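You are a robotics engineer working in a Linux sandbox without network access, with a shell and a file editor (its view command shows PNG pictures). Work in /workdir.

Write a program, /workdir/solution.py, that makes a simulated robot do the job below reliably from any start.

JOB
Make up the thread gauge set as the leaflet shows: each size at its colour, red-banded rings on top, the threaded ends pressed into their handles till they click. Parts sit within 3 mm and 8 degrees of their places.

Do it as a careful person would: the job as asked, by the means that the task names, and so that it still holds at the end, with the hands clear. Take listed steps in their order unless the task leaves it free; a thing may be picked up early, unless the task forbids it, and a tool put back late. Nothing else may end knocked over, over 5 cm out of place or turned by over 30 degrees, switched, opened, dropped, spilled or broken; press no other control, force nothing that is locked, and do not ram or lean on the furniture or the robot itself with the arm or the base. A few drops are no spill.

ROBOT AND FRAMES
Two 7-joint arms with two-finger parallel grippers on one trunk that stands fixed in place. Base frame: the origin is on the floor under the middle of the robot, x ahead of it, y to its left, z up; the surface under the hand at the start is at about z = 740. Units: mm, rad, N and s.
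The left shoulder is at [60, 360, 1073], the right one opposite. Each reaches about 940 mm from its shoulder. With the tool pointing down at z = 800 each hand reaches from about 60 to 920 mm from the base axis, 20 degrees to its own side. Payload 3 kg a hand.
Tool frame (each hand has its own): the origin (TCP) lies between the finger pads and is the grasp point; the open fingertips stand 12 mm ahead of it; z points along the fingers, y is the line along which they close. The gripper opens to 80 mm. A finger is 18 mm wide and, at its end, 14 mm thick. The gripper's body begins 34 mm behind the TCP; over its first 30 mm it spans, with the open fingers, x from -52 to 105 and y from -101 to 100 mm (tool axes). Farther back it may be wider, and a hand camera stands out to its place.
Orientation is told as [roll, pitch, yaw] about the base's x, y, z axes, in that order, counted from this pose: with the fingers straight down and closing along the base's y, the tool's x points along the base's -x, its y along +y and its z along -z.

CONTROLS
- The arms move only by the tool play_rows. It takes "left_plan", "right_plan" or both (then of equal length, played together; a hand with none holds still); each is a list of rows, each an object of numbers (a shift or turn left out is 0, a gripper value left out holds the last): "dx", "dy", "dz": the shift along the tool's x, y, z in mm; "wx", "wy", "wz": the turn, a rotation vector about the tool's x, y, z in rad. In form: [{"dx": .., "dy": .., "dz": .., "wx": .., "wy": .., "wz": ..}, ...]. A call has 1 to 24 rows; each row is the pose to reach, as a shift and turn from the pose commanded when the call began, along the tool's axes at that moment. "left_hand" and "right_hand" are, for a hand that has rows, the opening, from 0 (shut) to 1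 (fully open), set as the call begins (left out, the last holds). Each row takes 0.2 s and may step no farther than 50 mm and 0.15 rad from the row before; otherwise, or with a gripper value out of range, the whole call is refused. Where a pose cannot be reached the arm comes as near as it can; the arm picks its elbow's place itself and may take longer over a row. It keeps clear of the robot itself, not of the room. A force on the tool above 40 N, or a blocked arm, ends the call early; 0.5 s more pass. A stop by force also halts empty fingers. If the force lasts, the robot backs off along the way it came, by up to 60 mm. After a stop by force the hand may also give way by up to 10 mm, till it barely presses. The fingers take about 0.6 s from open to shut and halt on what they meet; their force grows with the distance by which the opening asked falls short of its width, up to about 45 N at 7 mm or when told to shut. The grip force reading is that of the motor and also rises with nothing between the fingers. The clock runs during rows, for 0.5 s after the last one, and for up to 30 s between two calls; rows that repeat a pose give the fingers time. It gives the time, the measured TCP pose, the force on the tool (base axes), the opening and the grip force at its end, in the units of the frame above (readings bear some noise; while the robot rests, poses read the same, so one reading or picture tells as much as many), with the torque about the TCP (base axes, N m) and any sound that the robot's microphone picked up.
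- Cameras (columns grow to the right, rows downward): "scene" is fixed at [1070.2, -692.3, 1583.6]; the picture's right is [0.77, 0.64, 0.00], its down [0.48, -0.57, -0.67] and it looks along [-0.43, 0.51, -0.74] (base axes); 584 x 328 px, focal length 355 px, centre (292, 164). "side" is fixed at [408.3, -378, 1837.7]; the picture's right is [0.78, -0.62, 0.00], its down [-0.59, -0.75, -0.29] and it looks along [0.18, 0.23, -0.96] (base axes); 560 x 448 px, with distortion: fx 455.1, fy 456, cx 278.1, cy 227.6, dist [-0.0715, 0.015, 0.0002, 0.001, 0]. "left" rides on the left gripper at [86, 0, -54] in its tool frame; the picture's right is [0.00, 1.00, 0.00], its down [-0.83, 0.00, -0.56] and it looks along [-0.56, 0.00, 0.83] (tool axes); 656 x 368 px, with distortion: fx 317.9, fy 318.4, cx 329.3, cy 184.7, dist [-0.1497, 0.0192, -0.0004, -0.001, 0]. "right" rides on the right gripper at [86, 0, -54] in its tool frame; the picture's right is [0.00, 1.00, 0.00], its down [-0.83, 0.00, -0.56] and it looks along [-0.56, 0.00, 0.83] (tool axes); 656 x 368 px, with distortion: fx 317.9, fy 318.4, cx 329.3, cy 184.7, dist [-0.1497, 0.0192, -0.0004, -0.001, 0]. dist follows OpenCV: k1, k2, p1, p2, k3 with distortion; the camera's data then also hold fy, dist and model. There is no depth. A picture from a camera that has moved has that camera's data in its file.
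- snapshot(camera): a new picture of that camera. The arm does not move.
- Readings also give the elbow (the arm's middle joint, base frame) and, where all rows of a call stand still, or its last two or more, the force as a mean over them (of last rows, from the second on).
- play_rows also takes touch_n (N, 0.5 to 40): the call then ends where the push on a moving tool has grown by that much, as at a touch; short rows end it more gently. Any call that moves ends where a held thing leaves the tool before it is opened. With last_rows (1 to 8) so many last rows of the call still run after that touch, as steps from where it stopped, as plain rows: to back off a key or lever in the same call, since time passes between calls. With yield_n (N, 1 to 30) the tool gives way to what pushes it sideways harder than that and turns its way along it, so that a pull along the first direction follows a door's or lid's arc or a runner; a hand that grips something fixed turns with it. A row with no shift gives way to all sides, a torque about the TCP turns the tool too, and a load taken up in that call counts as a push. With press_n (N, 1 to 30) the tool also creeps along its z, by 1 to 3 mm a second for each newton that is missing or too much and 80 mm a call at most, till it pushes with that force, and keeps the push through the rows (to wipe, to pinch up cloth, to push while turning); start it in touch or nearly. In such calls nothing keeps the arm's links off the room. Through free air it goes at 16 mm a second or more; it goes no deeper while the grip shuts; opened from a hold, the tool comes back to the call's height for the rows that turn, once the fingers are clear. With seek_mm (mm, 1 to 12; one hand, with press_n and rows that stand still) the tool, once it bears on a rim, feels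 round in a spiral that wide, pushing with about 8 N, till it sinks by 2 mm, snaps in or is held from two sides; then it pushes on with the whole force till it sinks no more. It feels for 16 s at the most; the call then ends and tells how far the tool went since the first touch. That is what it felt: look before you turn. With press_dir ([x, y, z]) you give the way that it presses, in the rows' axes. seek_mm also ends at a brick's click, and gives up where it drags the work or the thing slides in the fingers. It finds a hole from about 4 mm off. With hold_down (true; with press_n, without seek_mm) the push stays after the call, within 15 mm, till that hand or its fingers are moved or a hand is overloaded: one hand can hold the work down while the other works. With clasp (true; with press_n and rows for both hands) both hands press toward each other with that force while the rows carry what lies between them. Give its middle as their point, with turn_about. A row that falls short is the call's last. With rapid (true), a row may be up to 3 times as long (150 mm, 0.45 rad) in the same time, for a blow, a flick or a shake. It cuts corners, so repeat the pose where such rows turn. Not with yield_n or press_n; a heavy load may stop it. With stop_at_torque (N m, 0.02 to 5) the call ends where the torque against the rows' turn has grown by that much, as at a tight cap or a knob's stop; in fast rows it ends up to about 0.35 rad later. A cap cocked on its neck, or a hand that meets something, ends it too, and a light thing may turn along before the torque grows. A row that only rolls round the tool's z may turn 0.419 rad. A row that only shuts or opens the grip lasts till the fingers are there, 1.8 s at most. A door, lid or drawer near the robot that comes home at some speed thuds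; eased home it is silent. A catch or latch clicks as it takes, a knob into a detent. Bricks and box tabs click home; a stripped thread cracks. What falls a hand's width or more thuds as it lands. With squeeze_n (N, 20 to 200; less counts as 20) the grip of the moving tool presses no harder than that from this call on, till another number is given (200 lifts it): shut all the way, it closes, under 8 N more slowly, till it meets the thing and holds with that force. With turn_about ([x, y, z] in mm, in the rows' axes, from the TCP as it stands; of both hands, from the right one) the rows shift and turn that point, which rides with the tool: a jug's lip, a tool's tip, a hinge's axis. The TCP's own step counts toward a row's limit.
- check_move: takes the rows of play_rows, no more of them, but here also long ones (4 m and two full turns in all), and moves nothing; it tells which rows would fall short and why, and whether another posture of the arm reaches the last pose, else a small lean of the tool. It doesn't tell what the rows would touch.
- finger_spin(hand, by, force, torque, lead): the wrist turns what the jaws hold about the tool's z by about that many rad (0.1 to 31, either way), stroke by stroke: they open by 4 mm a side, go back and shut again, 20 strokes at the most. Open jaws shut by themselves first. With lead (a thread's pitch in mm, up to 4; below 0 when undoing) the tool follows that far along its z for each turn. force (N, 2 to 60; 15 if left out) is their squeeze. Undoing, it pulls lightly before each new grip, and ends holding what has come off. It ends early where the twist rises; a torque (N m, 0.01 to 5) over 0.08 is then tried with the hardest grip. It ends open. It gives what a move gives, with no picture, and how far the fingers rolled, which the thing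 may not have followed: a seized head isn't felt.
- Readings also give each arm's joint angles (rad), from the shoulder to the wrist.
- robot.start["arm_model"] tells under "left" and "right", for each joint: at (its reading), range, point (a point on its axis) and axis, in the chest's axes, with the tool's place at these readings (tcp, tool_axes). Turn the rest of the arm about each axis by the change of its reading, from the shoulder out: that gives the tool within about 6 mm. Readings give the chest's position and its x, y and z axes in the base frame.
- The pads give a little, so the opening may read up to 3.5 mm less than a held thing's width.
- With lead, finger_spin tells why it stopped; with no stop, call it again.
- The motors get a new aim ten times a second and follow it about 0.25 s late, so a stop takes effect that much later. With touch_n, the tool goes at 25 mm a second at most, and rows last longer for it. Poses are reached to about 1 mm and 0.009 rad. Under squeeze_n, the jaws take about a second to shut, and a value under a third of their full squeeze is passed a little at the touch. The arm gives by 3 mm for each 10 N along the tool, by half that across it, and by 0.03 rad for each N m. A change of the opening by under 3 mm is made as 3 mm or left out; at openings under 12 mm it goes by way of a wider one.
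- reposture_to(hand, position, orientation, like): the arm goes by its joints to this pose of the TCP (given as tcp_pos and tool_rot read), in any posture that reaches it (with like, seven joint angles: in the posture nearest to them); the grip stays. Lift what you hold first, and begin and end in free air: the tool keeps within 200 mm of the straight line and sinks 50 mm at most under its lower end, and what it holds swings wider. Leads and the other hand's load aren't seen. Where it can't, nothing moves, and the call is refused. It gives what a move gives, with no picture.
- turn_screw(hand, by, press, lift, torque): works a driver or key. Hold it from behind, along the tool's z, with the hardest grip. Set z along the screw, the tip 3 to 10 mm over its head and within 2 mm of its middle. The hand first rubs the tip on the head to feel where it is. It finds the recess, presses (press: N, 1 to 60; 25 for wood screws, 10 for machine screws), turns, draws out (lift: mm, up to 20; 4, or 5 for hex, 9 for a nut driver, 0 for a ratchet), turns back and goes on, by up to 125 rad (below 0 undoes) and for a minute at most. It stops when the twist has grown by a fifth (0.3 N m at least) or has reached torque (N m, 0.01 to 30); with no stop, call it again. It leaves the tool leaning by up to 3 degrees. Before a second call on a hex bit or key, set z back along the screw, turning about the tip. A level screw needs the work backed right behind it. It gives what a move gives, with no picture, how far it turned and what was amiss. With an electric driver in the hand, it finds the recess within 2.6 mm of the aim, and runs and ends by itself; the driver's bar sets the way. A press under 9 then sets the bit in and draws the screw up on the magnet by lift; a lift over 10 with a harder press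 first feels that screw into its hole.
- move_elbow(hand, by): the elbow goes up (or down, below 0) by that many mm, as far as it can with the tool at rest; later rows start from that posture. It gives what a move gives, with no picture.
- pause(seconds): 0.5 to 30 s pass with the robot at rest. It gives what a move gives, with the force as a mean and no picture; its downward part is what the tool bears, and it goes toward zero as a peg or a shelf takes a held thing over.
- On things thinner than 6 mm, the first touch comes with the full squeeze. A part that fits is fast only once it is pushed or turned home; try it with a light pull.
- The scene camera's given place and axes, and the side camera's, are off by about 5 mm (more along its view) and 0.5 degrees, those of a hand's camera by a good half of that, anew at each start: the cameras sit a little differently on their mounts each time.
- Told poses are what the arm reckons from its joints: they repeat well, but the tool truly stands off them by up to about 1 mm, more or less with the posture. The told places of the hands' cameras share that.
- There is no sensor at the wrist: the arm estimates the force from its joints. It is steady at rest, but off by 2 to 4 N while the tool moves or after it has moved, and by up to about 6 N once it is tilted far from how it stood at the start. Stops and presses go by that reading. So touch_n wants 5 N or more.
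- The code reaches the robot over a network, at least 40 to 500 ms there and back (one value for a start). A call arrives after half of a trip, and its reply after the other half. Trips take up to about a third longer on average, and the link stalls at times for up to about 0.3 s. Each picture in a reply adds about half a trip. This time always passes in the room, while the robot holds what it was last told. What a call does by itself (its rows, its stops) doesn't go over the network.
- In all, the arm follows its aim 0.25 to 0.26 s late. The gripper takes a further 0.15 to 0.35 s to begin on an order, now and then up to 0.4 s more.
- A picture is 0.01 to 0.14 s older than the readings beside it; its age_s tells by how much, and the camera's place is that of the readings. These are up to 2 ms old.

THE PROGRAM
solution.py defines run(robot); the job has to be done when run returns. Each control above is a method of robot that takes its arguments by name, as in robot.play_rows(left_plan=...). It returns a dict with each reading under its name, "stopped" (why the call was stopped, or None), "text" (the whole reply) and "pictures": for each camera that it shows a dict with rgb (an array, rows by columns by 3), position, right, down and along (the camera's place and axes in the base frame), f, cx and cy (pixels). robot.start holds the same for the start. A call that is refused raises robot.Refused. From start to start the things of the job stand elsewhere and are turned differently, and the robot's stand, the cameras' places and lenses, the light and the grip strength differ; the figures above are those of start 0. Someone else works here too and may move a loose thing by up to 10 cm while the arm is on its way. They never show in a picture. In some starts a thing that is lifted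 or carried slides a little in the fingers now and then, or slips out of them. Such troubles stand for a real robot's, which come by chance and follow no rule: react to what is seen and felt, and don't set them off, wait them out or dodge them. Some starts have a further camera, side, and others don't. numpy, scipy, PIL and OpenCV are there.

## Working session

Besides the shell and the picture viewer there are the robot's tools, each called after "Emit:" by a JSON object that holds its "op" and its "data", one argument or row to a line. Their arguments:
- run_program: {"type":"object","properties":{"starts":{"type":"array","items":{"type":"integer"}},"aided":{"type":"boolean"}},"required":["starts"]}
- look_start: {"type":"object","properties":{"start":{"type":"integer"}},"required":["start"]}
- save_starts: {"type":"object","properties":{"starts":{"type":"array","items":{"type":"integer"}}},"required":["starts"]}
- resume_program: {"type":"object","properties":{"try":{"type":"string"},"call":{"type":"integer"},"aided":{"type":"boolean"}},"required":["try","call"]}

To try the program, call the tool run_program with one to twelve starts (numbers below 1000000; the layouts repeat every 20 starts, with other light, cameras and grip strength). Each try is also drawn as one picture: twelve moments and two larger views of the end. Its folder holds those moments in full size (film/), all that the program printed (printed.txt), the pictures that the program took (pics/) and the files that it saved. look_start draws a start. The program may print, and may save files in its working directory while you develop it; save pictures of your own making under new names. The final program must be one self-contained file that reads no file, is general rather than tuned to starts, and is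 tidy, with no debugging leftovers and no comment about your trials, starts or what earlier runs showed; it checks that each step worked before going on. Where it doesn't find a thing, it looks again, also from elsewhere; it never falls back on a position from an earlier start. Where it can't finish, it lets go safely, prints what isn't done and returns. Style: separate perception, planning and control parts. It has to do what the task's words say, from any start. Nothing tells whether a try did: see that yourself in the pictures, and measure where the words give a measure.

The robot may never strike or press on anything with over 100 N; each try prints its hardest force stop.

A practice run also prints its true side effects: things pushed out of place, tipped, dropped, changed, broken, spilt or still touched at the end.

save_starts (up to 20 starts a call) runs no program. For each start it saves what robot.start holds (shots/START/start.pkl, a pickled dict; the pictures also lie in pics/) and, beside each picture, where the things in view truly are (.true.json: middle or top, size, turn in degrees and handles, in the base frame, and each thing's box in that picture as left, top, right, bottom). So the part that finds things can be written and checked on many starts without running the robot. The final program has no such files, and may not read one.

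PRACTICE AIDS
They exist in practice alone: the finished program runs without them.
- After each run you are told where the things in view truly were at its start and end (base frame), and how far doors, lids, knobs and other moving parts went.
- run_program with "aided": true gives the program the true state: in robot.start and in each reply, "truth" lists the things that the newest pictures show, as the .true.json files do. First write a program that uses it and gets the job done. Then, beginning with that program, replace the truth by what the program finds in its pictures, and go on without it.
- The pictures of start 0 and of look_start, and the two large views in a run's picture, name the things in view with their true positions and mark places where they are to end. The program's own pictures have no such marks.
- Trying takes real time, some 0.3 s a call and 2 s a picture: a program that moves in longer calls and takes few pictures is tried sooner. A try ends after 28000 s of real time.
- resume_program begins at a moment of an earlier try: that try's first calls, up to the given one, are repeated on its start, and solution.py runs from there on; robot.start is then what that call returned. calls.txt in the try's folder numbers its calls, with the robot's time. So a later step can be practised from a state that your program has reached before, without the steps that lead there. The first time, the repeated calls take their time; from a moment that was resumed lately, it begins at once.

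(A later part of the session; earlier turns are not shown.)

```bash
cd /workdir && cat src/70_hands.py src/80_job.py
```

```text
# ======================================================================================
# Control: looking, picking, putting and pressing
# ======================================================================================

class Setback(Exception):
    """A step didn't work out."""


class NoRoom(Setback):
    """No grasp fits between a part and what is around it."""


@dataclass
class Hold:
    """A part between the fingers: the plan for it, the tool's pose in the part's frame, and the width felt."""

    part: Part
    plan: Transfer
    grasp: Pose
    width: float


class Hands:
    """The steps that the job is made of. Each checks its own outcome."""

    TOUCH = 8.0

    def __init__(self, rig, scene):
        self.rig, self.scene, self.hold = rig, scene, None

    # ---- getting about

    def travel(self, arm, goal, gap=None, load=NO_LOAD, terrain=None):
        terrain = terrain or Terrain(self.scene)
        for _ in range(3):
            waypoints = flight(arm, terrain, goal, max(arm.gap, gap or 0), load)
            if gap is not None and not arm.is_at(waypoints[0]):
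                self.rig.move(arm, waypoints[0])
            if self.rig.move(arm, *waypoints, gap=gap):
                return True
            if self.rig.stopped:
                break
            self.rig.raise_elbow(arm)
        return False

    def park(self, arm):
        spot = Pose(np.array([380, 470 * arm.chain.sign, 1060.0]), TOOL_DOWN)
        if not arm.is_at(spot, 20, 0.3):
            self.travel(arm, spot, 80)
            self.rig.raise_elbow(arm)

    def look_at(self, point, distance=190, yaw=0.0):
        """A picture of a point from the hand on its side."""
        arm, terrain = self.rig.arms[int(self.scene.stand.local(point)[1] < 0)], Terrain(self.scene)
        self.park(self.rig.other(arm))
        for goal in viewpoints(arm, terrain, point, distance, yaw=yaw)[:3]:
            if self.travel(arm, goal, 80, terrain=terrain):
                break
        self.rig.raise_elbow(arm)
        return self.rig.look(arm)

    def overview(self, x, pitch):
        """One picture of the whole table from each hand."""
        routes = {}
        for arm in self.rig.arms:
            raised = Pose(np.r_[arm.pose.pos[:2], max(arm.pose.pos[2], 1060)], arm.pose.rot)
            routes[arm] = arm.route([raised, Pose(np.array([x, 200 * arm.chain.sign, 1150.0]), oriented([0, pitch, 0], 0))], rest=1)
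        self.rig.play(routes, 80)
        return [self.rig.look(arm) for arm in self.rig.arms]

    def sweep(self, spots, pitch):
        """Pictures of spots in the stand's frame, by the left hand, and of their mirror images, by the right."""
        terrain, views = Terrain(self.scene), []
        for x, y in spots:
            routes = {}
            for arm in self.rig.arms:
                goals = viewpoints(arm, terrain, self.scene.stand.world((x, y * arm.chain.sign, MAT_Z)), 270, pitch)
                if goals:
                    routes[arm] = arm.route(flight(arm, terrain, goals[0], 80), rest=1)
            if routes:
                self.rig.play(routes, 80)
            views += [self.rig.look(arm) for arm in routes]
        return views

    def lower(self, arm, goal, step=10):
        """Goes down to a pose, slowly at the last and feeling for contact, and tells how far above it the tool stays."""
        for force in (self.TOUCH, self.TOUCH + 3):
            stages = [goal.shifted(lift * UP) for lift in (4.5, 3, 1.5) if lift < arm.pose.pos[2] - goal.pos[2]]
            self.rig.play({arm: arm.route([*stages, goal], step)}, touch_n=force)
            if arm.pose.pos[2] - goal.pos[2] < 1.2 or self.rig.slipped:
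                break
        return arm.pose.pos[2] - goal.pos[2]

    def withdraw(self, arm):
        self.rig.move(arm, hover_over(Terrain(self.scene), arm.pose, arm.gap, 35), step=25)

    # ---- picking

    def approach(self, part, plan):
        """Hovers over the grasp and looks once more. False if the part doesn't show there."""
        arm, terrain = plan.arm, Terrain(self.scene)
        self.park(self.rig.other(arm))
        if not self.travel(arm, hover_over(terrain, part.pose * plan.grasp, plan.opening, 40), plan.opening, terrain=terrain):
            part.failed_grasps.append(plan.grasp)
            raise Setback("the arm didn't get above it")
        return self.scene.review(part, self.rig.look(arm))

    def pick(self, part, plan):
        """Takes the part from the hover and lifts it."""
        arm, goal = plan.arm, part.pose * plan.grasp
        self.rig.slipped = self.rig.clicked = False
        self.rig.move(arm, Pose(np.r_[goal.pos[:2], arm.pose.pos[2] - 8], goal.rot))
        short = self.lower(arm, goal)
        if short > 3.5:
            part.failed_grasps.append(plan.grasp)
            self.withdraw(arm)
            raise Setback("the fingers met something on the way down")
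        self.rig.grip(arm, 0)
        self.check_width(part, plan)
        strayed = plan.grasp.local(part.pose.local(arm.pose.pos)) * [1, 0, 1] * (short < 1.2)
        self.hold = Hold(part, plan, Pose(plan.grasp.world(strayed), plan.grasp.rot), arm.gap)
        part.squared, part.clicked = plan.width == part.width, False
        self.rig.move(arm, arm.pose.shifted(24 * UP), step=8)
        part.forget()
        self.check_hold()

    def check_width(self, part, plan):
        """Lets go again unless the fingers have shut on something as wide as the part."""
        arm = plan.arm
        across_end = part.kind == "end" and plan.width <= part.width
        felt, play = (arm.gap + 1.3, 1.4) if across_end else (arm.gap, 3.2)
        if -play < felt - plan.width < 1.4:
            return
        self.rig.grip(arm, plan.opening)
        self.withdraw(arm)
        if not (across_end and self.scene.take_for_other_size(part, felt / plan.width)):
            part.failed_grasps.append(plan.grasp)
        raise Setback(f"the fingers shut on {felt:.0f} mm instead of {plan.width:.0f} mm")

    def check_hold(self):
        hold, arm = self.hold, self.hold.plan.arm
        if self.rig.slipped or arm.gap < 0.8 * hold.width - 1:
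            hold.part.last_seen, self.hold = np.r_[arm.pose.pos[:2], MAT_Z], None
            self.rig.move(arm, arm.pose.shifted(70 * UP), step=25)
            raise Setback("it slipped out of the fingers")

    # ---- putting

    def carry(self, target, least):
        """Brings the held part above a target."""
        hold, terrain = self.hold, Terrain(self.scene)
        load = hold.grasp.local(np.concatenate([piece.skin(5) for piece in hold.part.pieces if piece.high - piece.low > 1]))
        load = np.r_[load, load + 8 * unit(-UP @ (target * hold.grasp).rot)]
        arrived = self.travel(hold.plan.arm, hover_over(terrain, target * hold.grasp, hold.width, least, load), load=load, terrain=terrain)
        self.check_hold()
        return arrived

    def release(self):
        hold, arm, self.hold = self.hold, self.hold.plan.arm, None
        hold.part.put(arm.pose * hold.grasp.inverse())
        self.rig.grip(arm, hold.width + 2 * RELEASE_PLAY + 1)
        self.withdraw(arm)

    def set_down(self, targets):
        """Lays the held part on the first of some free spots that the arm gets to, or else right below the hand."""
        arm = self.hold.plan.arm
        target = next((target for target in targets if self.carry(target, 20)), None)
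        goal = target * self.hold.grasp if target else Pose(np.r_[arm.pose.pos[:2], TABLE_Z], arm.pose.rot)
        if self.lower(arm, goal) > 2.5:
            self.rig.press(arm, 7)
        self.release()

    def lay_down(self, first=()):
        """Sets the held part aside, if there is one."""
        if self.hold:
            self.set_down([*first, *places_to_lay(self.scene, self.hold.part, self.hold.plan)[:3]])

    def sight_in(self):
        """Sees from the hover how the part is held and where its seat is, and gives the tool's pose for seating it."""
        hold, scene = self.hold, self.scene
        part, arm = hold.part, hold.plan.arm
        view, spin = self.rig.look(arm), scene.seat_of(part).rot.T @ hold.plan.target.rot
        hold.grasp = held_as(part, hold.grasp, view)
        carried = [part.body(arm.pose * hold.grasp.inverse())]
        scene.refit_stand([view], carried)
        if part.kind == "end":
            scene.refit(scene.part("handle", part.index), view, carried, thorough=False)
        seat = scene.seat_of(part)
        return Pose(seat.pos, seat.rot @ spin) * hold.grasp

    def insert(self):
        """Lowers the held part onto its peg or into its hole, and lets go."""
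        part, plan = self.hold.part, self.hold.plan
        arm, entry = plan.arm, part.entry()

        def is_in(share):
            self.check_hold()
            return arm.pose.pos[2] - goal.pos[2] < share * entry or (part.kind == "end" and self.rig.clicked)

        for spiral in (3, 6):
            if not self.carry(plan.target, entry + 15):
                break
            goal = self.sight_in()
            above = goal.shifted((entry + 5) * UP)
            self.rig.move(arm, above)
            if not arm.is_at(above, 0.4, 0.006):
                self.rig.move(arm, above)
            self.rig.move(arm, goal, step=4, touch_n=self.TOUCH)
            if not is_in(0.12):
                self.rig.press(arm, 9)
            if not is_in(0.6):
                self.rig.press(arm, 10, seek_mm=spiral)
            if is_in(0.6):
                return self.release()
            self.rig.move(arm, arm.pose.shifted(15 * UP), step=8)
        part.failed_grasps.append(plan.grasp)
        raise Setback("it didn't go in")

    def press_home(self, end):
        """Presses an end that stands in its handle with the shut fingers, till it clicks."""
        top = self.scene.seat_of(end).pos + (end.length / 2 - UNPRESSED) * UP
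        terrain, side = Terrain(self.scene, end), int(self.scene.stand.local(top)[1] < 0)
        for arm in self.rig.arms[side], self.rig.arms[1 - side]:
            home = pressing_pose(arm, terrain, top)
            self.park(self.rig.other(arm))
            if home and self.travel(arm, home.shifted(22 * UP), 0):
                break
        else:
            raise Setback("no hand got above it")
        self.rig.move(arm, home, step=4, touch_n=self.TOUCH)
        for force in (20, 28):
            self.rig.press(arm, force, 8)
            if self.rig.clicked or arm.pose.pos[2] < home.pos[2] - 4:
                break
        else:
            self.rig.move(arm, home.shifted(-11 * UP), step=1, touch_n=34)
        proud = arm.pose.pos[2] - home.pos[2]
        end.clicked |= self.rig.clicked
        self.rig.move(arm, home.shifted(35 * UP), step=12)
        if not -4 < proud < (3 if end.clicked else 1.5):
            raise Setback("it didn't click home")
# ======================================================================================
# The job
# ======================================================================================

class Job:
    """Puts the parts in place stage by stage, and does over what didn't work."""

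    MOST_SETBACKS = 10
    YAWS = (0.0, 0.8, -0.8)
    OVERVIEWS = ((420, 0.25), (520, 0.15), (340, 0.4))
    SWEEPS = (((-140, 190), (-140, 430), (0, 430), (120, 420), (120, 190), (0, 190)),
              ((-200, 180), (-190, 350), (-150, 520), (40, 520), (190, 480), (170, 310), (170, 170), (60, 290), (-60, 290), (-40, 160)))

    def __init__(self, robot):
        self.rig, self.scene = Rig(robot), Scene()
        self.hands = Hands(self.rig, self.scene)
        self.calibrated = False

    # ---- finding things

    def survey(self):
        """Finds the stand and all loose parts, looking again from elsewhere for those that don't show."""
        scene = self.scene
        for x, pitch in self.OVERVIEWS:
            views = self.hands.overview(x, pitch)
            if stand := find_stand(views):
                scene.move_stand(stand)
                break
        if scene.stand is None:
            return
        scene.leaflet = scene.leaflet or find_leaflet(views, scene.stand)
        for spots, pitch in zip(self.SWEEPS, (0.3, 0.5)):
            views += self.hands.sweep(spots, pitch)
            if not self.calibrated:
                self.calibrate(views)
            scene.refit_stand(views[2:])
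            scene.survey(views)
            if all(part.pose for part in scene.parts):
                break

    def calibrate(self, views):
        for arm in self.rig.arms:
            own = [view for view in views if view.arm is arm]
            greys = np.array([view.finger_colour() for view in own])
            arm.balance = np.median(greys[:, 1:2] / greys, 0).astype(np.float32)
            stand, arm.mount = calibrate(self.scene.fixture(), own[1:])
            self.scene.move_stand(stand)
            for view in own:
                view.place(arm.mount)
        self.calibrated = True

    def seek(self, part):
        """Looks for a part around where it last was, from two sides."""
        centre = np.r_[part.last_seen[:2], MAT_Z + 15]
        views = [self.hands.look_at(centre, 260, yaw + 0.25 * (part.setbacks % 3 - 1)) for yaw in self.YAWS[1:]]
        self.scene.refit_stand(views)
        self.scene.search(views, [part], centre, np.array([180, 180]))

    def confirm(self, part, side=0):
        """Whether a close look shows a part where it is thought to be."""
        if part.pose is None:
            return False
        yaw = self.YAWS[(part.setbacks + side) % len(self.YAWS)]
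        return self.scene.review(part, self.hands.look_at(part.pose.pos, yaw=yaw))

    def locate(self, part):
        """Makes sure of where a part is. If it has gone, seeks it nearby and then everywhere."""
        if self.confirm(part):
            return
        if part.last_seen is not None:
            self.seek(part)
            if self.confirm(part, 1):
                return
        self.survey()
        if not (self.confirm(part) or self.confirm(part, 2)):
            part.false_places += [part.pose.pos] if part.pose else []
            raise Setback("it wasn't found")

    def sits_well(self, part):
        """Whether a look from one of three sides shows a part in its seat."""
        return any(self.confirm(part, side) and self.scene.is_seated(part) for side in range(3))

    # ---- moving a part

    def choose(self, part, to_seat):
        """The best plan that the robot expects to reach."""
        plans = left = Mover(self.scene, part).plans(self.rig.arms, to_seat)
        if not plans:
            raise NoRoom("there is no room to take it")
        for _ in range(15):
            plan = left[0]
            self.hands.park(self.rig.other(plan.arm))
            take, put = part.pose * plan.grasp, plan.target * plan.grasp
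            if self.rig.reaches(plan.arm, [take.shifted(60 * UP), take, take.shifted(80 * UP), put.shifted(60 * UP), put]):
                return plan
            if not (left := [other for other in left if not other.resembles(plan)]):
                break
        return plans[0]

    def take(self, part, to_seat=True):
        """Picks up a part that has just been located, planning anew if a last look shows it elsewhere."""
        doubted = None
        for attempt in range(4):
            plan, planned = self.choose(part, to_seat), part.pose
            if self.hands.approach(part, plan) or (doubted and np.linalg.norm(doubted.pos - planned.pos) < 4):
                off = offset(part.pose, planned)
                if attempt > 1 or (np.linalg.norm(off[:3]) < 3 and np.linalg.norm(off[3:]) < 0.12):
                    return self.hands.pick(part, plan)
            else:
                doubted = planned
                self.locate(part)
        raise Setback("its pose stayed uncertain")

    def bring_to_seat(self, part):
        """Takes a part to its seat, by way of a free spot if no grasp leads there at once."""
        for _ in range(4):
            self.take(part)
            if self.hands.hold.plan.to_seat:
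                return self.hands.insert()
            self.hands.lay_down([self.hands.hold.plan.target])
            self.locate(part)
        raise Setback("no grasp leads to its seat")

    def make_room(self, part):
        """Sets one of a part's neighbours aside."""
        if near := self.scene.neighbours(part, 130):
            other = near[part.setbacks % len(near)]
            self.locate(other)
            self.take(other, to_seat=False)
            self.hands.lay_down([self.hands.hold.plan.target])

    def put_in_place(self, part):
        self.rig.clicked = False
        self.locate(part)
        if not self.scene.is_seated(part):
            try:
                self.bring_to_seat(part)
            except NoRoom:
                self.make_room(part)
                raise
        if part.kind == "end":
            if not self.rig.clicked and not self.sits_well(part):
                raise Setback("it doesn't stand in its handle")
            self.hands.press_home(part)
        if not self.sits_well(part):
            raise Setback("it doesn't sit right")
        part.placed, part.views = True, []

    # ---- the order of the work

    def next_part(self):
        """The part to do next: of the earliest stage, and lying ones first, as they need room at the stand."""
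        def can_go_on(part):
            below = self.scene.below(part)
            return part.setbacks < self.MOST_SETBACKS and (below is None or below.placed)

        def rank(part):
            on_stand = part.pose is not None and (np.abs(self.scene.stand.local(part.pose.pos)[:2]) < STAND_HALF).all()
            stands, stage = part.pose is None or is_upright(part.pose), KINDS.index(part.kind)
            return stage, not on_stand, part.setbacks // 2, stands, part.index * (-1) ** stage

        return min(filter(can_go_on, self.scene.loose_parts()), key=rank, default=None)

    def empty_hand(self):
        try:
            self.hands.lay_down()
        except Setback as setback:
            print(f"While setting a part aside: {setback}.")

    def recover(self, part):
        """Empties the hand after a setback and takes a fresh look: at the part, or now and then at everything."""
        part.setbacks += 1
        self.empty_hand()
        if part.setbacks % 3 == 0:
            return self.survey()
        for one in self.scene.loose_parts():
            if one.last_seen is not None and (one is part or one.pose is None and one.setbacks < self.MOST_SETBACKS):
                self.seek(one)

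    def inspect(self):
        """Looks each stack over from the top down; parts that have left their seats count as loose again."""
        for part in filter(self.scene.below, self.scene.parts):
            while part and not (part.placed and self.sits_well(part)):
                if part.placed:
                    print(f"{part.name}: it has left its seat.")
                    part.placed, part.setbacks = False, part.setbacks + 1
                part = self.scene.below(part)

    def work(self):
        while self.next_part():
            while part := self.next_part():
                try:
                    self.put_in_place(part)
                except Setback as setback:
                    print(f"{part.name}: {setback}.")
                    self.recover(part)
            self.inspect()

    def run(self):
        self.survey()
        if self.scene.stand is None:
            print("Not done: the stand wasn't found, so no part is in its place.")
            return
        try:
            self.work()
        finally:
            self.empty_hand()
            for arm in self.rig.arms:
                self.hands.park(arm)
            left = [part.name for part in self.scene.loose_parts()]
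            print("Not done: " + ", ".join(left) + "." if left else "The set is made up.")


def run(robot):
    Job(robot).run()
```

```bash
cd /workdir && cat src/40_chain.py src/42_terrain.py src/44_grasps.py
```

```text
# ======================================================================================
# Planning: reach
# ======================================================================================

class Chain:
    """One arm's kinematics, for judging many tool poses at once."""

    REST = np.array([0.0, 0.1, 0.0, 2.1, 0.0, 0.95, 0.0])
    MARGIN = np.array([0.15, 0.15, 0.15, 0.1, 0.2, 0.15, 0.15])
    LEAST_BEND = 0.62

    def __init__(self, start, side):
        model = start["arm_model"][side]
        chest = Pose(np.array(start["chest position"]), np.array(start["chest axes"]).T)
        self.sign = 1.0 if side == "left" else -1.0
        self.at = np.array(model["at"])
        self.points = chest.world(model["point"])
        self.axes = unit(np.array(model["axis"]) @ chest.rot.T)
        self.tcp = chest.world(model["tcp"])
        self.tool = chest.rot @ np.array(model["tool_axes"]).T
        self.shoulder = self.points[0]
        limits = np.array(model["range"])
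        self.low, self.high = limits[:, 0] + self.MARGIN, limits[:, 1] - self.MARGIN
        self.low[3] = self.LEAST_BEND

    def forward(self, joints):
        """Tool positions and orientations, and each joint's point and axis."""
        rot = np.broadcast_to(np.eye(3), (len(joints), 3, 3))
        shift = np.zeros((len(joints), 3))
        points, axes = [], []
        for j, (point, axis) in enumerate(zip(self.points, self.axes)):
            points.append(rot @ point + shift)
            axes.append(rot @ axis)
            rot = rot @ turn((joints[:, j] - self.at[j])[:, None] * axis)
            shift = points[-1] - rot @ point
        return rot @ self.tcp + shift, rot @ self.tool, np.stack(points, 1), np.stack(axes, 1)

    def forearm(self, joints):
        """Points from the wrist to the elbow."""
        points = self.forward(joints)[2]
        return np.linspace(points[:, 5], points[:, 3], 6, axis=1)

    def bearing(self, pos):
        away = pos - self.shoulder
        return np.arctan2(away[..., 1], away[..., 0])

    def unwound(self, pos, yaw):
        """The yaw, plus or minus whole turns, that lies within the last joint's range."""
        middle = self.bearing(pos) + self.sign * (self.low[6] + self.high[6]) / 2
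        return middle + wrap(yaw - middle)

    def solve(self, pos, rot):
        """Elbow-up postures for tool poses, and the strain of each (inf if out of reach)."""
        lean, yaw = lean_and_yaw(rot)
        yaw = self.unwound(pos, yaw)
        joints = np.tile(self.REST, (len(pos), 1))
        joints[:, 0] = -self.sign * self.bearing(pos)
        joints[:, 6] = self.sign * (yaw - self.bearing(pos))
        for share in np.minimum(np.arange(1, 19) / 7, 1):
            here, there, points, axes = self.forward(joints)
            miss = np.c_[(pos - here) / 300, rotvec_of(oriented(lean * share, yaw) @ there.transpose(0, 2, 1))]
            jacobian = np.concatenate([np.cross(axes, here[:, None] - points) / 300, axes], 2)
            inverse = jacobian @ np.linalg.inv(jacobian.transpose(0, 2, 1) @ jacobian + 5e-4 * np.eye(6))
            comfort = np.clip(joints, self.low + 0.2, self.high - 0.2) - joints
            comfort[:, 2] -= 0.1 * joints[:, 2]
            step = comfort + apply(inverse, miss - np.einsum("nj,nji->ni", comfort, jacobian))
            step /= np.maximum(np.abs(step).max(1, keepdims=True) / 0.4, 1)
            joints = np.clip(joints + step, self.low, self.high)
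        reached = np.linalg.norm(miss, axis=1) < 0.004
        room = np.minimum(joints - self.low, self.high - joints)
        strain = 4 * (np.maximum(0.35 - room, 0) ** 2).sum(1) + 0.3 * joints[:, 2] ** 2 + 0.08 * joints[:, 4] ** 2
        return joints, np.where(reached, strain, np.inf)
# ======================================================================================
# Planning: clearance
# ======================================================================================

def outer_points(pieces, spacings):
    points = np.concatenate([piece.skin(spacing) for piece, spacing in zip(pieces, spacings)])
    return points[Body(pieces, ORIGIN).clearance(points) > -0.1]


ORIGIN = Pose(np.zeros(3), np.eye(3))
NO_LOAD = np.zeros((0, 3))
FINGER_POINTS = outer_points(FINGER, (3.5, 7))
PALM_POINTS = outer_points(PALM, (9, 16, 9, 9, 14, 30, 24, 40))
PALM_POINTS = PALM_POINTS[np.argsort(-PALM_POINTS[:, 2])]


def finger_points(gap):
    return np.concatenate([pose.world(FINGER_POINTS) for pose in finger_frames(ORIGIN, gap).values()])


class Terrain:
    """The height of the topmost thing over each mm of the table, widened by various margins."""

    HALF = np.array([480, 760])
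    MARGINS = np.array([0, 1, 2, 3, 5, 8, 12])
    FINGER_COSTS = np.array([np.inf, 14, 5, 1.8, 0.7, 0.2, 0, 0])
    PALM_COSTS = np.array([np.inf, np.inf, np.inf, np.inf, 3, 1.2, 0.4, 0])

    def __init__(self, scene, without=None, extra=()):
        self.corner = scene.stand.pos[:2].round() - self.HALF
        heights = np.full(2 * self.HALF, TABLE_Z, np.float32)
        for body in [scene.fixture(), *scene.bodies(without), *extra]:
            for piece in body.pieces:
                if piece.high - piece.low > 1:
                    self.raise_over(heights, piece, body.pose)
        self.maps = [heights]
        for margin in self.MARGINS[1:]:
            disc = np.hypot(*np.mgrid[-margin:margin + 1, -margin:margin + 1]) <= margin + 0.3
            self.maps.append(cv2.dilate(heights, disc.astype(np.uint8)))

    def raise_over(self, heights, piece, pose):
        corners = pose.world(piece.vertices())[:, :2] - self.corner
        (x0, y0), (x1, y1) = np.clip([corners.min(0), corners.max(0) + 2], 0, heights.shape).astype(int)
        is_floor = np.ptp(piece.corners, axis=0).min() > 100 and piece.high in (MAT_Z, STAND_Z)
        eyes = np.c_[np.transpose(combinations(np.arange(x0, x1), np.arange(y0, y1))) + self.corner, np.full((x1 - x0) * (y1 - y0), 2e3)]
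        tops = 2e3 - piece.depth(pose.local(eyes), -UP[None] @ pose.rot) + (-pose.pos[2] if is_floor else 1.5)
        heights[x0:x1, y0:y1] = np.maximum(heights[x0:x1, y0:y1], tops.reshape(x1 - x0, y1 - y0))

    def cells(self, points):
        x, y = np.moveaxis(np.clip(points[..., :2] - self.corner + 0.5, 0, 2 * self.HALF - 1).astype(np.int32), -1, 0)
        return x * 2 * self.HALF[1] + y

    def room(self, tools, points, headroom=0.0):
        """For each tool pose, at how many of the margins all these points of the tool are clear."""
        counts = np.zeros(len(tools.pos), int)
        for first in range(0, len(counts), 200):
            batch = tools[first:first + 200]
            places = (points @ batch.rot.transpose(0, 2, 1) + batch.pos[:, None]).astype(np.float32)
            cells, heights = self.cells(places), places[..., 2] - headroom
            for heightmap in self.maps:
                counts[first:first + 200] += (heights > heightmap.ravel()[cells]).all(1)
        return counts

    def finger_cost(self, tools, gaps):
        costs = np.zeros(len(tools.pos))
        for gap in np.unique(gaps):
            chosen = np.broadcast_to(gaps == gap, costs.shape)
            costs[chosen] = self.FINGER_COSTS[self.room(tools[chosen], finger_points(gap))]
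        return costs

    def palm_cost(self, tools):
        return self.PALM_COSTS[self.room(tools, PALM_POINTS, 4)]

    def is_open(self, tools, gap, load=NO_LOAD):
        """Whether the hand, with these points of a load, is well clear at each tool pose."""
        return self.room(tools, np.r_[PALM_POINTS, finger_points(gap), load], 12) == len(self.MARGINS)
# ======================================================================================
# Planning: grasps
# ======================================================================================

@dataclass
class Grasps:
    """Tool poses in a part's frame, the part's width between the pads, and how poor each grip is."""

    tools: Pose
    widths: np.ndarray
    costs: np.ndarray

    def __getitem__(self, index):
        return Grasps(self.tools[index], self.widths[index], self.costs[index])

    def __add__(self, other):
        tools = Pose(np.r_[self.tools.pos, other.tools.pos], np.r_[self.tools.rot, other.tools.rot])
        return Grasps(tools, np.r_[self.widths, other.widths], np.r_[self.costs, other.costs])


def across_axis(spins, pitches):
    """Tool orientations that close across a part's axis; at no pitch the tool comes from its top."""
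    return turn_z(spins) @ turn(pitches[:, None] * [0, 1, 0]) @ TOOL_DOWN


def width_across(part, rots):
    if part.kind != "handle":
        return np.full(len(rots), part.width)
    return np.round(2 * (part.pieces[2].corners @ rots[:, :2, 1].T).max(0), 1)


def upright_grasps(part):
    top = part.length / 2
    if part.is_ring:
        spins, pitches, lifts = combinations(np.radians(np.arange(0, 360, 15)), np.radians([0, -12, 12, -24, 24]), [1.5, 3.5])
        heights = fingertip_drop(pitches) + lifts - top
        costs = 2 * np.abs(pitches) + (lifts - 1.5) * 6 / part.length
    else:
        step = 30 if part.kind == "handle" else 15
        spins, pitches, depths = combinations(np.radians(np.arange(0, 360, step)), np.radians([0, -15, 15, -30, 30, -45, 45]), [9, 3])
        heights, costs = top - depths, 1.5 * np.abs(pitches) + 0.1 * (9 - depths)
    rots = across_axis(spins, pitches)
    widths = width_across(part, rots)
    return Grasps(Pose(heights[:, None] * UP, rots), widths, costs + 3 * (widths > part.width + 1))


def seated_low(part, up, rots, spots, lifts, widths):
    """Grasps of a lying part at these spots on its axis, with the fingertips lifted this far off its floor."""
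    tilts = np.arccos(np.clip(-rots[:, :, 2] @ up, -1, 1))
    rises = np.maximum(fingertip_drop(tilts) + lifts - part.width / 2, 0)
    bites = 9.4 * np.cos(tilts) + 9 * np.sin(tilts) - rises
    contacts = np.minimum(18, np.maximum(bites, 0.1) * 2 / np.sin(2 * np.clip(tilts, 0.05, 1.5)))
    costs = 10 / contacts + 1.5 / np.maximum(bites - 1, 0.1) + 0.25 * (lifts < 1)
    grasps = Grasps(Pose(spots[:, None] * UP + rises[:, None] * up, rots), widths, costs)
    return grasps[(bites > 1.5) & ((rises > 0) | (lifts == lifts.max()))]


def lying_grasps(part, pose):
    """Grasps across the thick part of a lying part, at all slants."""
    up = pose.rot[2]
    best, others = (9, (4, 14, -1, 19)) if part.kind == "end" else (20, (28, 10, 0, -9))
    flips, pitches, spots, lifts = combinations([0, 1], np.radians([38, 45, 52, 60, 68, 75, 82, 90, 105, 120, 135]),
                                                (best, *others), [0.4, 1.5, 4.0])
    rots = across_axis(np.arctan2(up[1], up[0]) + np.pi * flips, pitches * (1 - 2 * flips))
    grasps = seated_low(part, up, rots, spots, lifts, width_across(part, rots))
    grasps.costs += 0.004 * (grasps.tools.pos[:, 2] - best) ** 2 * (2 if part.kind == "end" else 0.5)
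    return grasps


def stem_grasps(part, pose):
    """Grasps of a lying part by its narrow end, which only do to shift it."""
    up = pose.rot[2]
    flips, pitches, spots, lifts = combinations([0, 1], np.radians([60, 75, 90, 105, 120]), np.array([3, -1]) - part.length / 2, [0.4, 1.5, 4])
    rots = across_axis(np.arctan2(up[1], up[0]) + np.pi * flips, pitches * (1 - 2 * flips))
    grasps = seated_low(part, up, rots, spots, lifts, np.full(len(rots), part.stem))
    grasps.costs += 1.5 + 0.2 * (3 - part.length / 2 - grasps.tools.pos[:, 2])
    return grasps


def lengthwise_grasps(part, pose):
    """Grasps of a lying part from tip to tip, which only do to shift it."""
    up = unit(pose.rot[2] * [1, 1, 0])
    side = np.cross(UP, up)
    flips, tilts, skews, offsets, lifts = combinations([-1, 1], np.radians([0, -20, 20]), np.radians([0, -9, 9]),
                                                       [0, -3.5, 3.5, -6.5, 6.5], [0.4, 1.5, 5, 12.6])
    rots = turn(skews[:, None] * up) @ turn(tilts[:, None] * UP) @ frame(-up, flips[:, None] * side)
    rises = fingertip_drop(tilts) + lifts - part.width / 2
    widths = np.round(part.length * np.cos(skews) + (part.stem + part.width) / 2 * np.abs(np.sin(skews)), 1)
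    tools = Pose(rises[:, None] * up + offsets[:, None] * side, rots)
    stem_on_pad = ((-part.length / 2 * UP - tools.pos)[:, None] @ rots)[:, 0]
    overlaps = part.stem / 2 - np.maximum(np.abs(stem_on_pad[:, 0]) - 9, stem_on_pad[:, 2] - 9.4)
    costs = 2.5 + 4 / np.clip(overlaps, 0.1, 8) + np.abs(tilts) + 4 * np.abs(skews) + 0.02 * offsets ** 2
    return Grasps(tools, widths, costs)[overlaps > 2.5]


def grasps_of(part, pose):
    if is_upright(pose):
        return upright_grasps(part)
    return lying_grasps(part, pose) + stem_grasps(part, pose) + lengthwise_grasps(part, pose)
```

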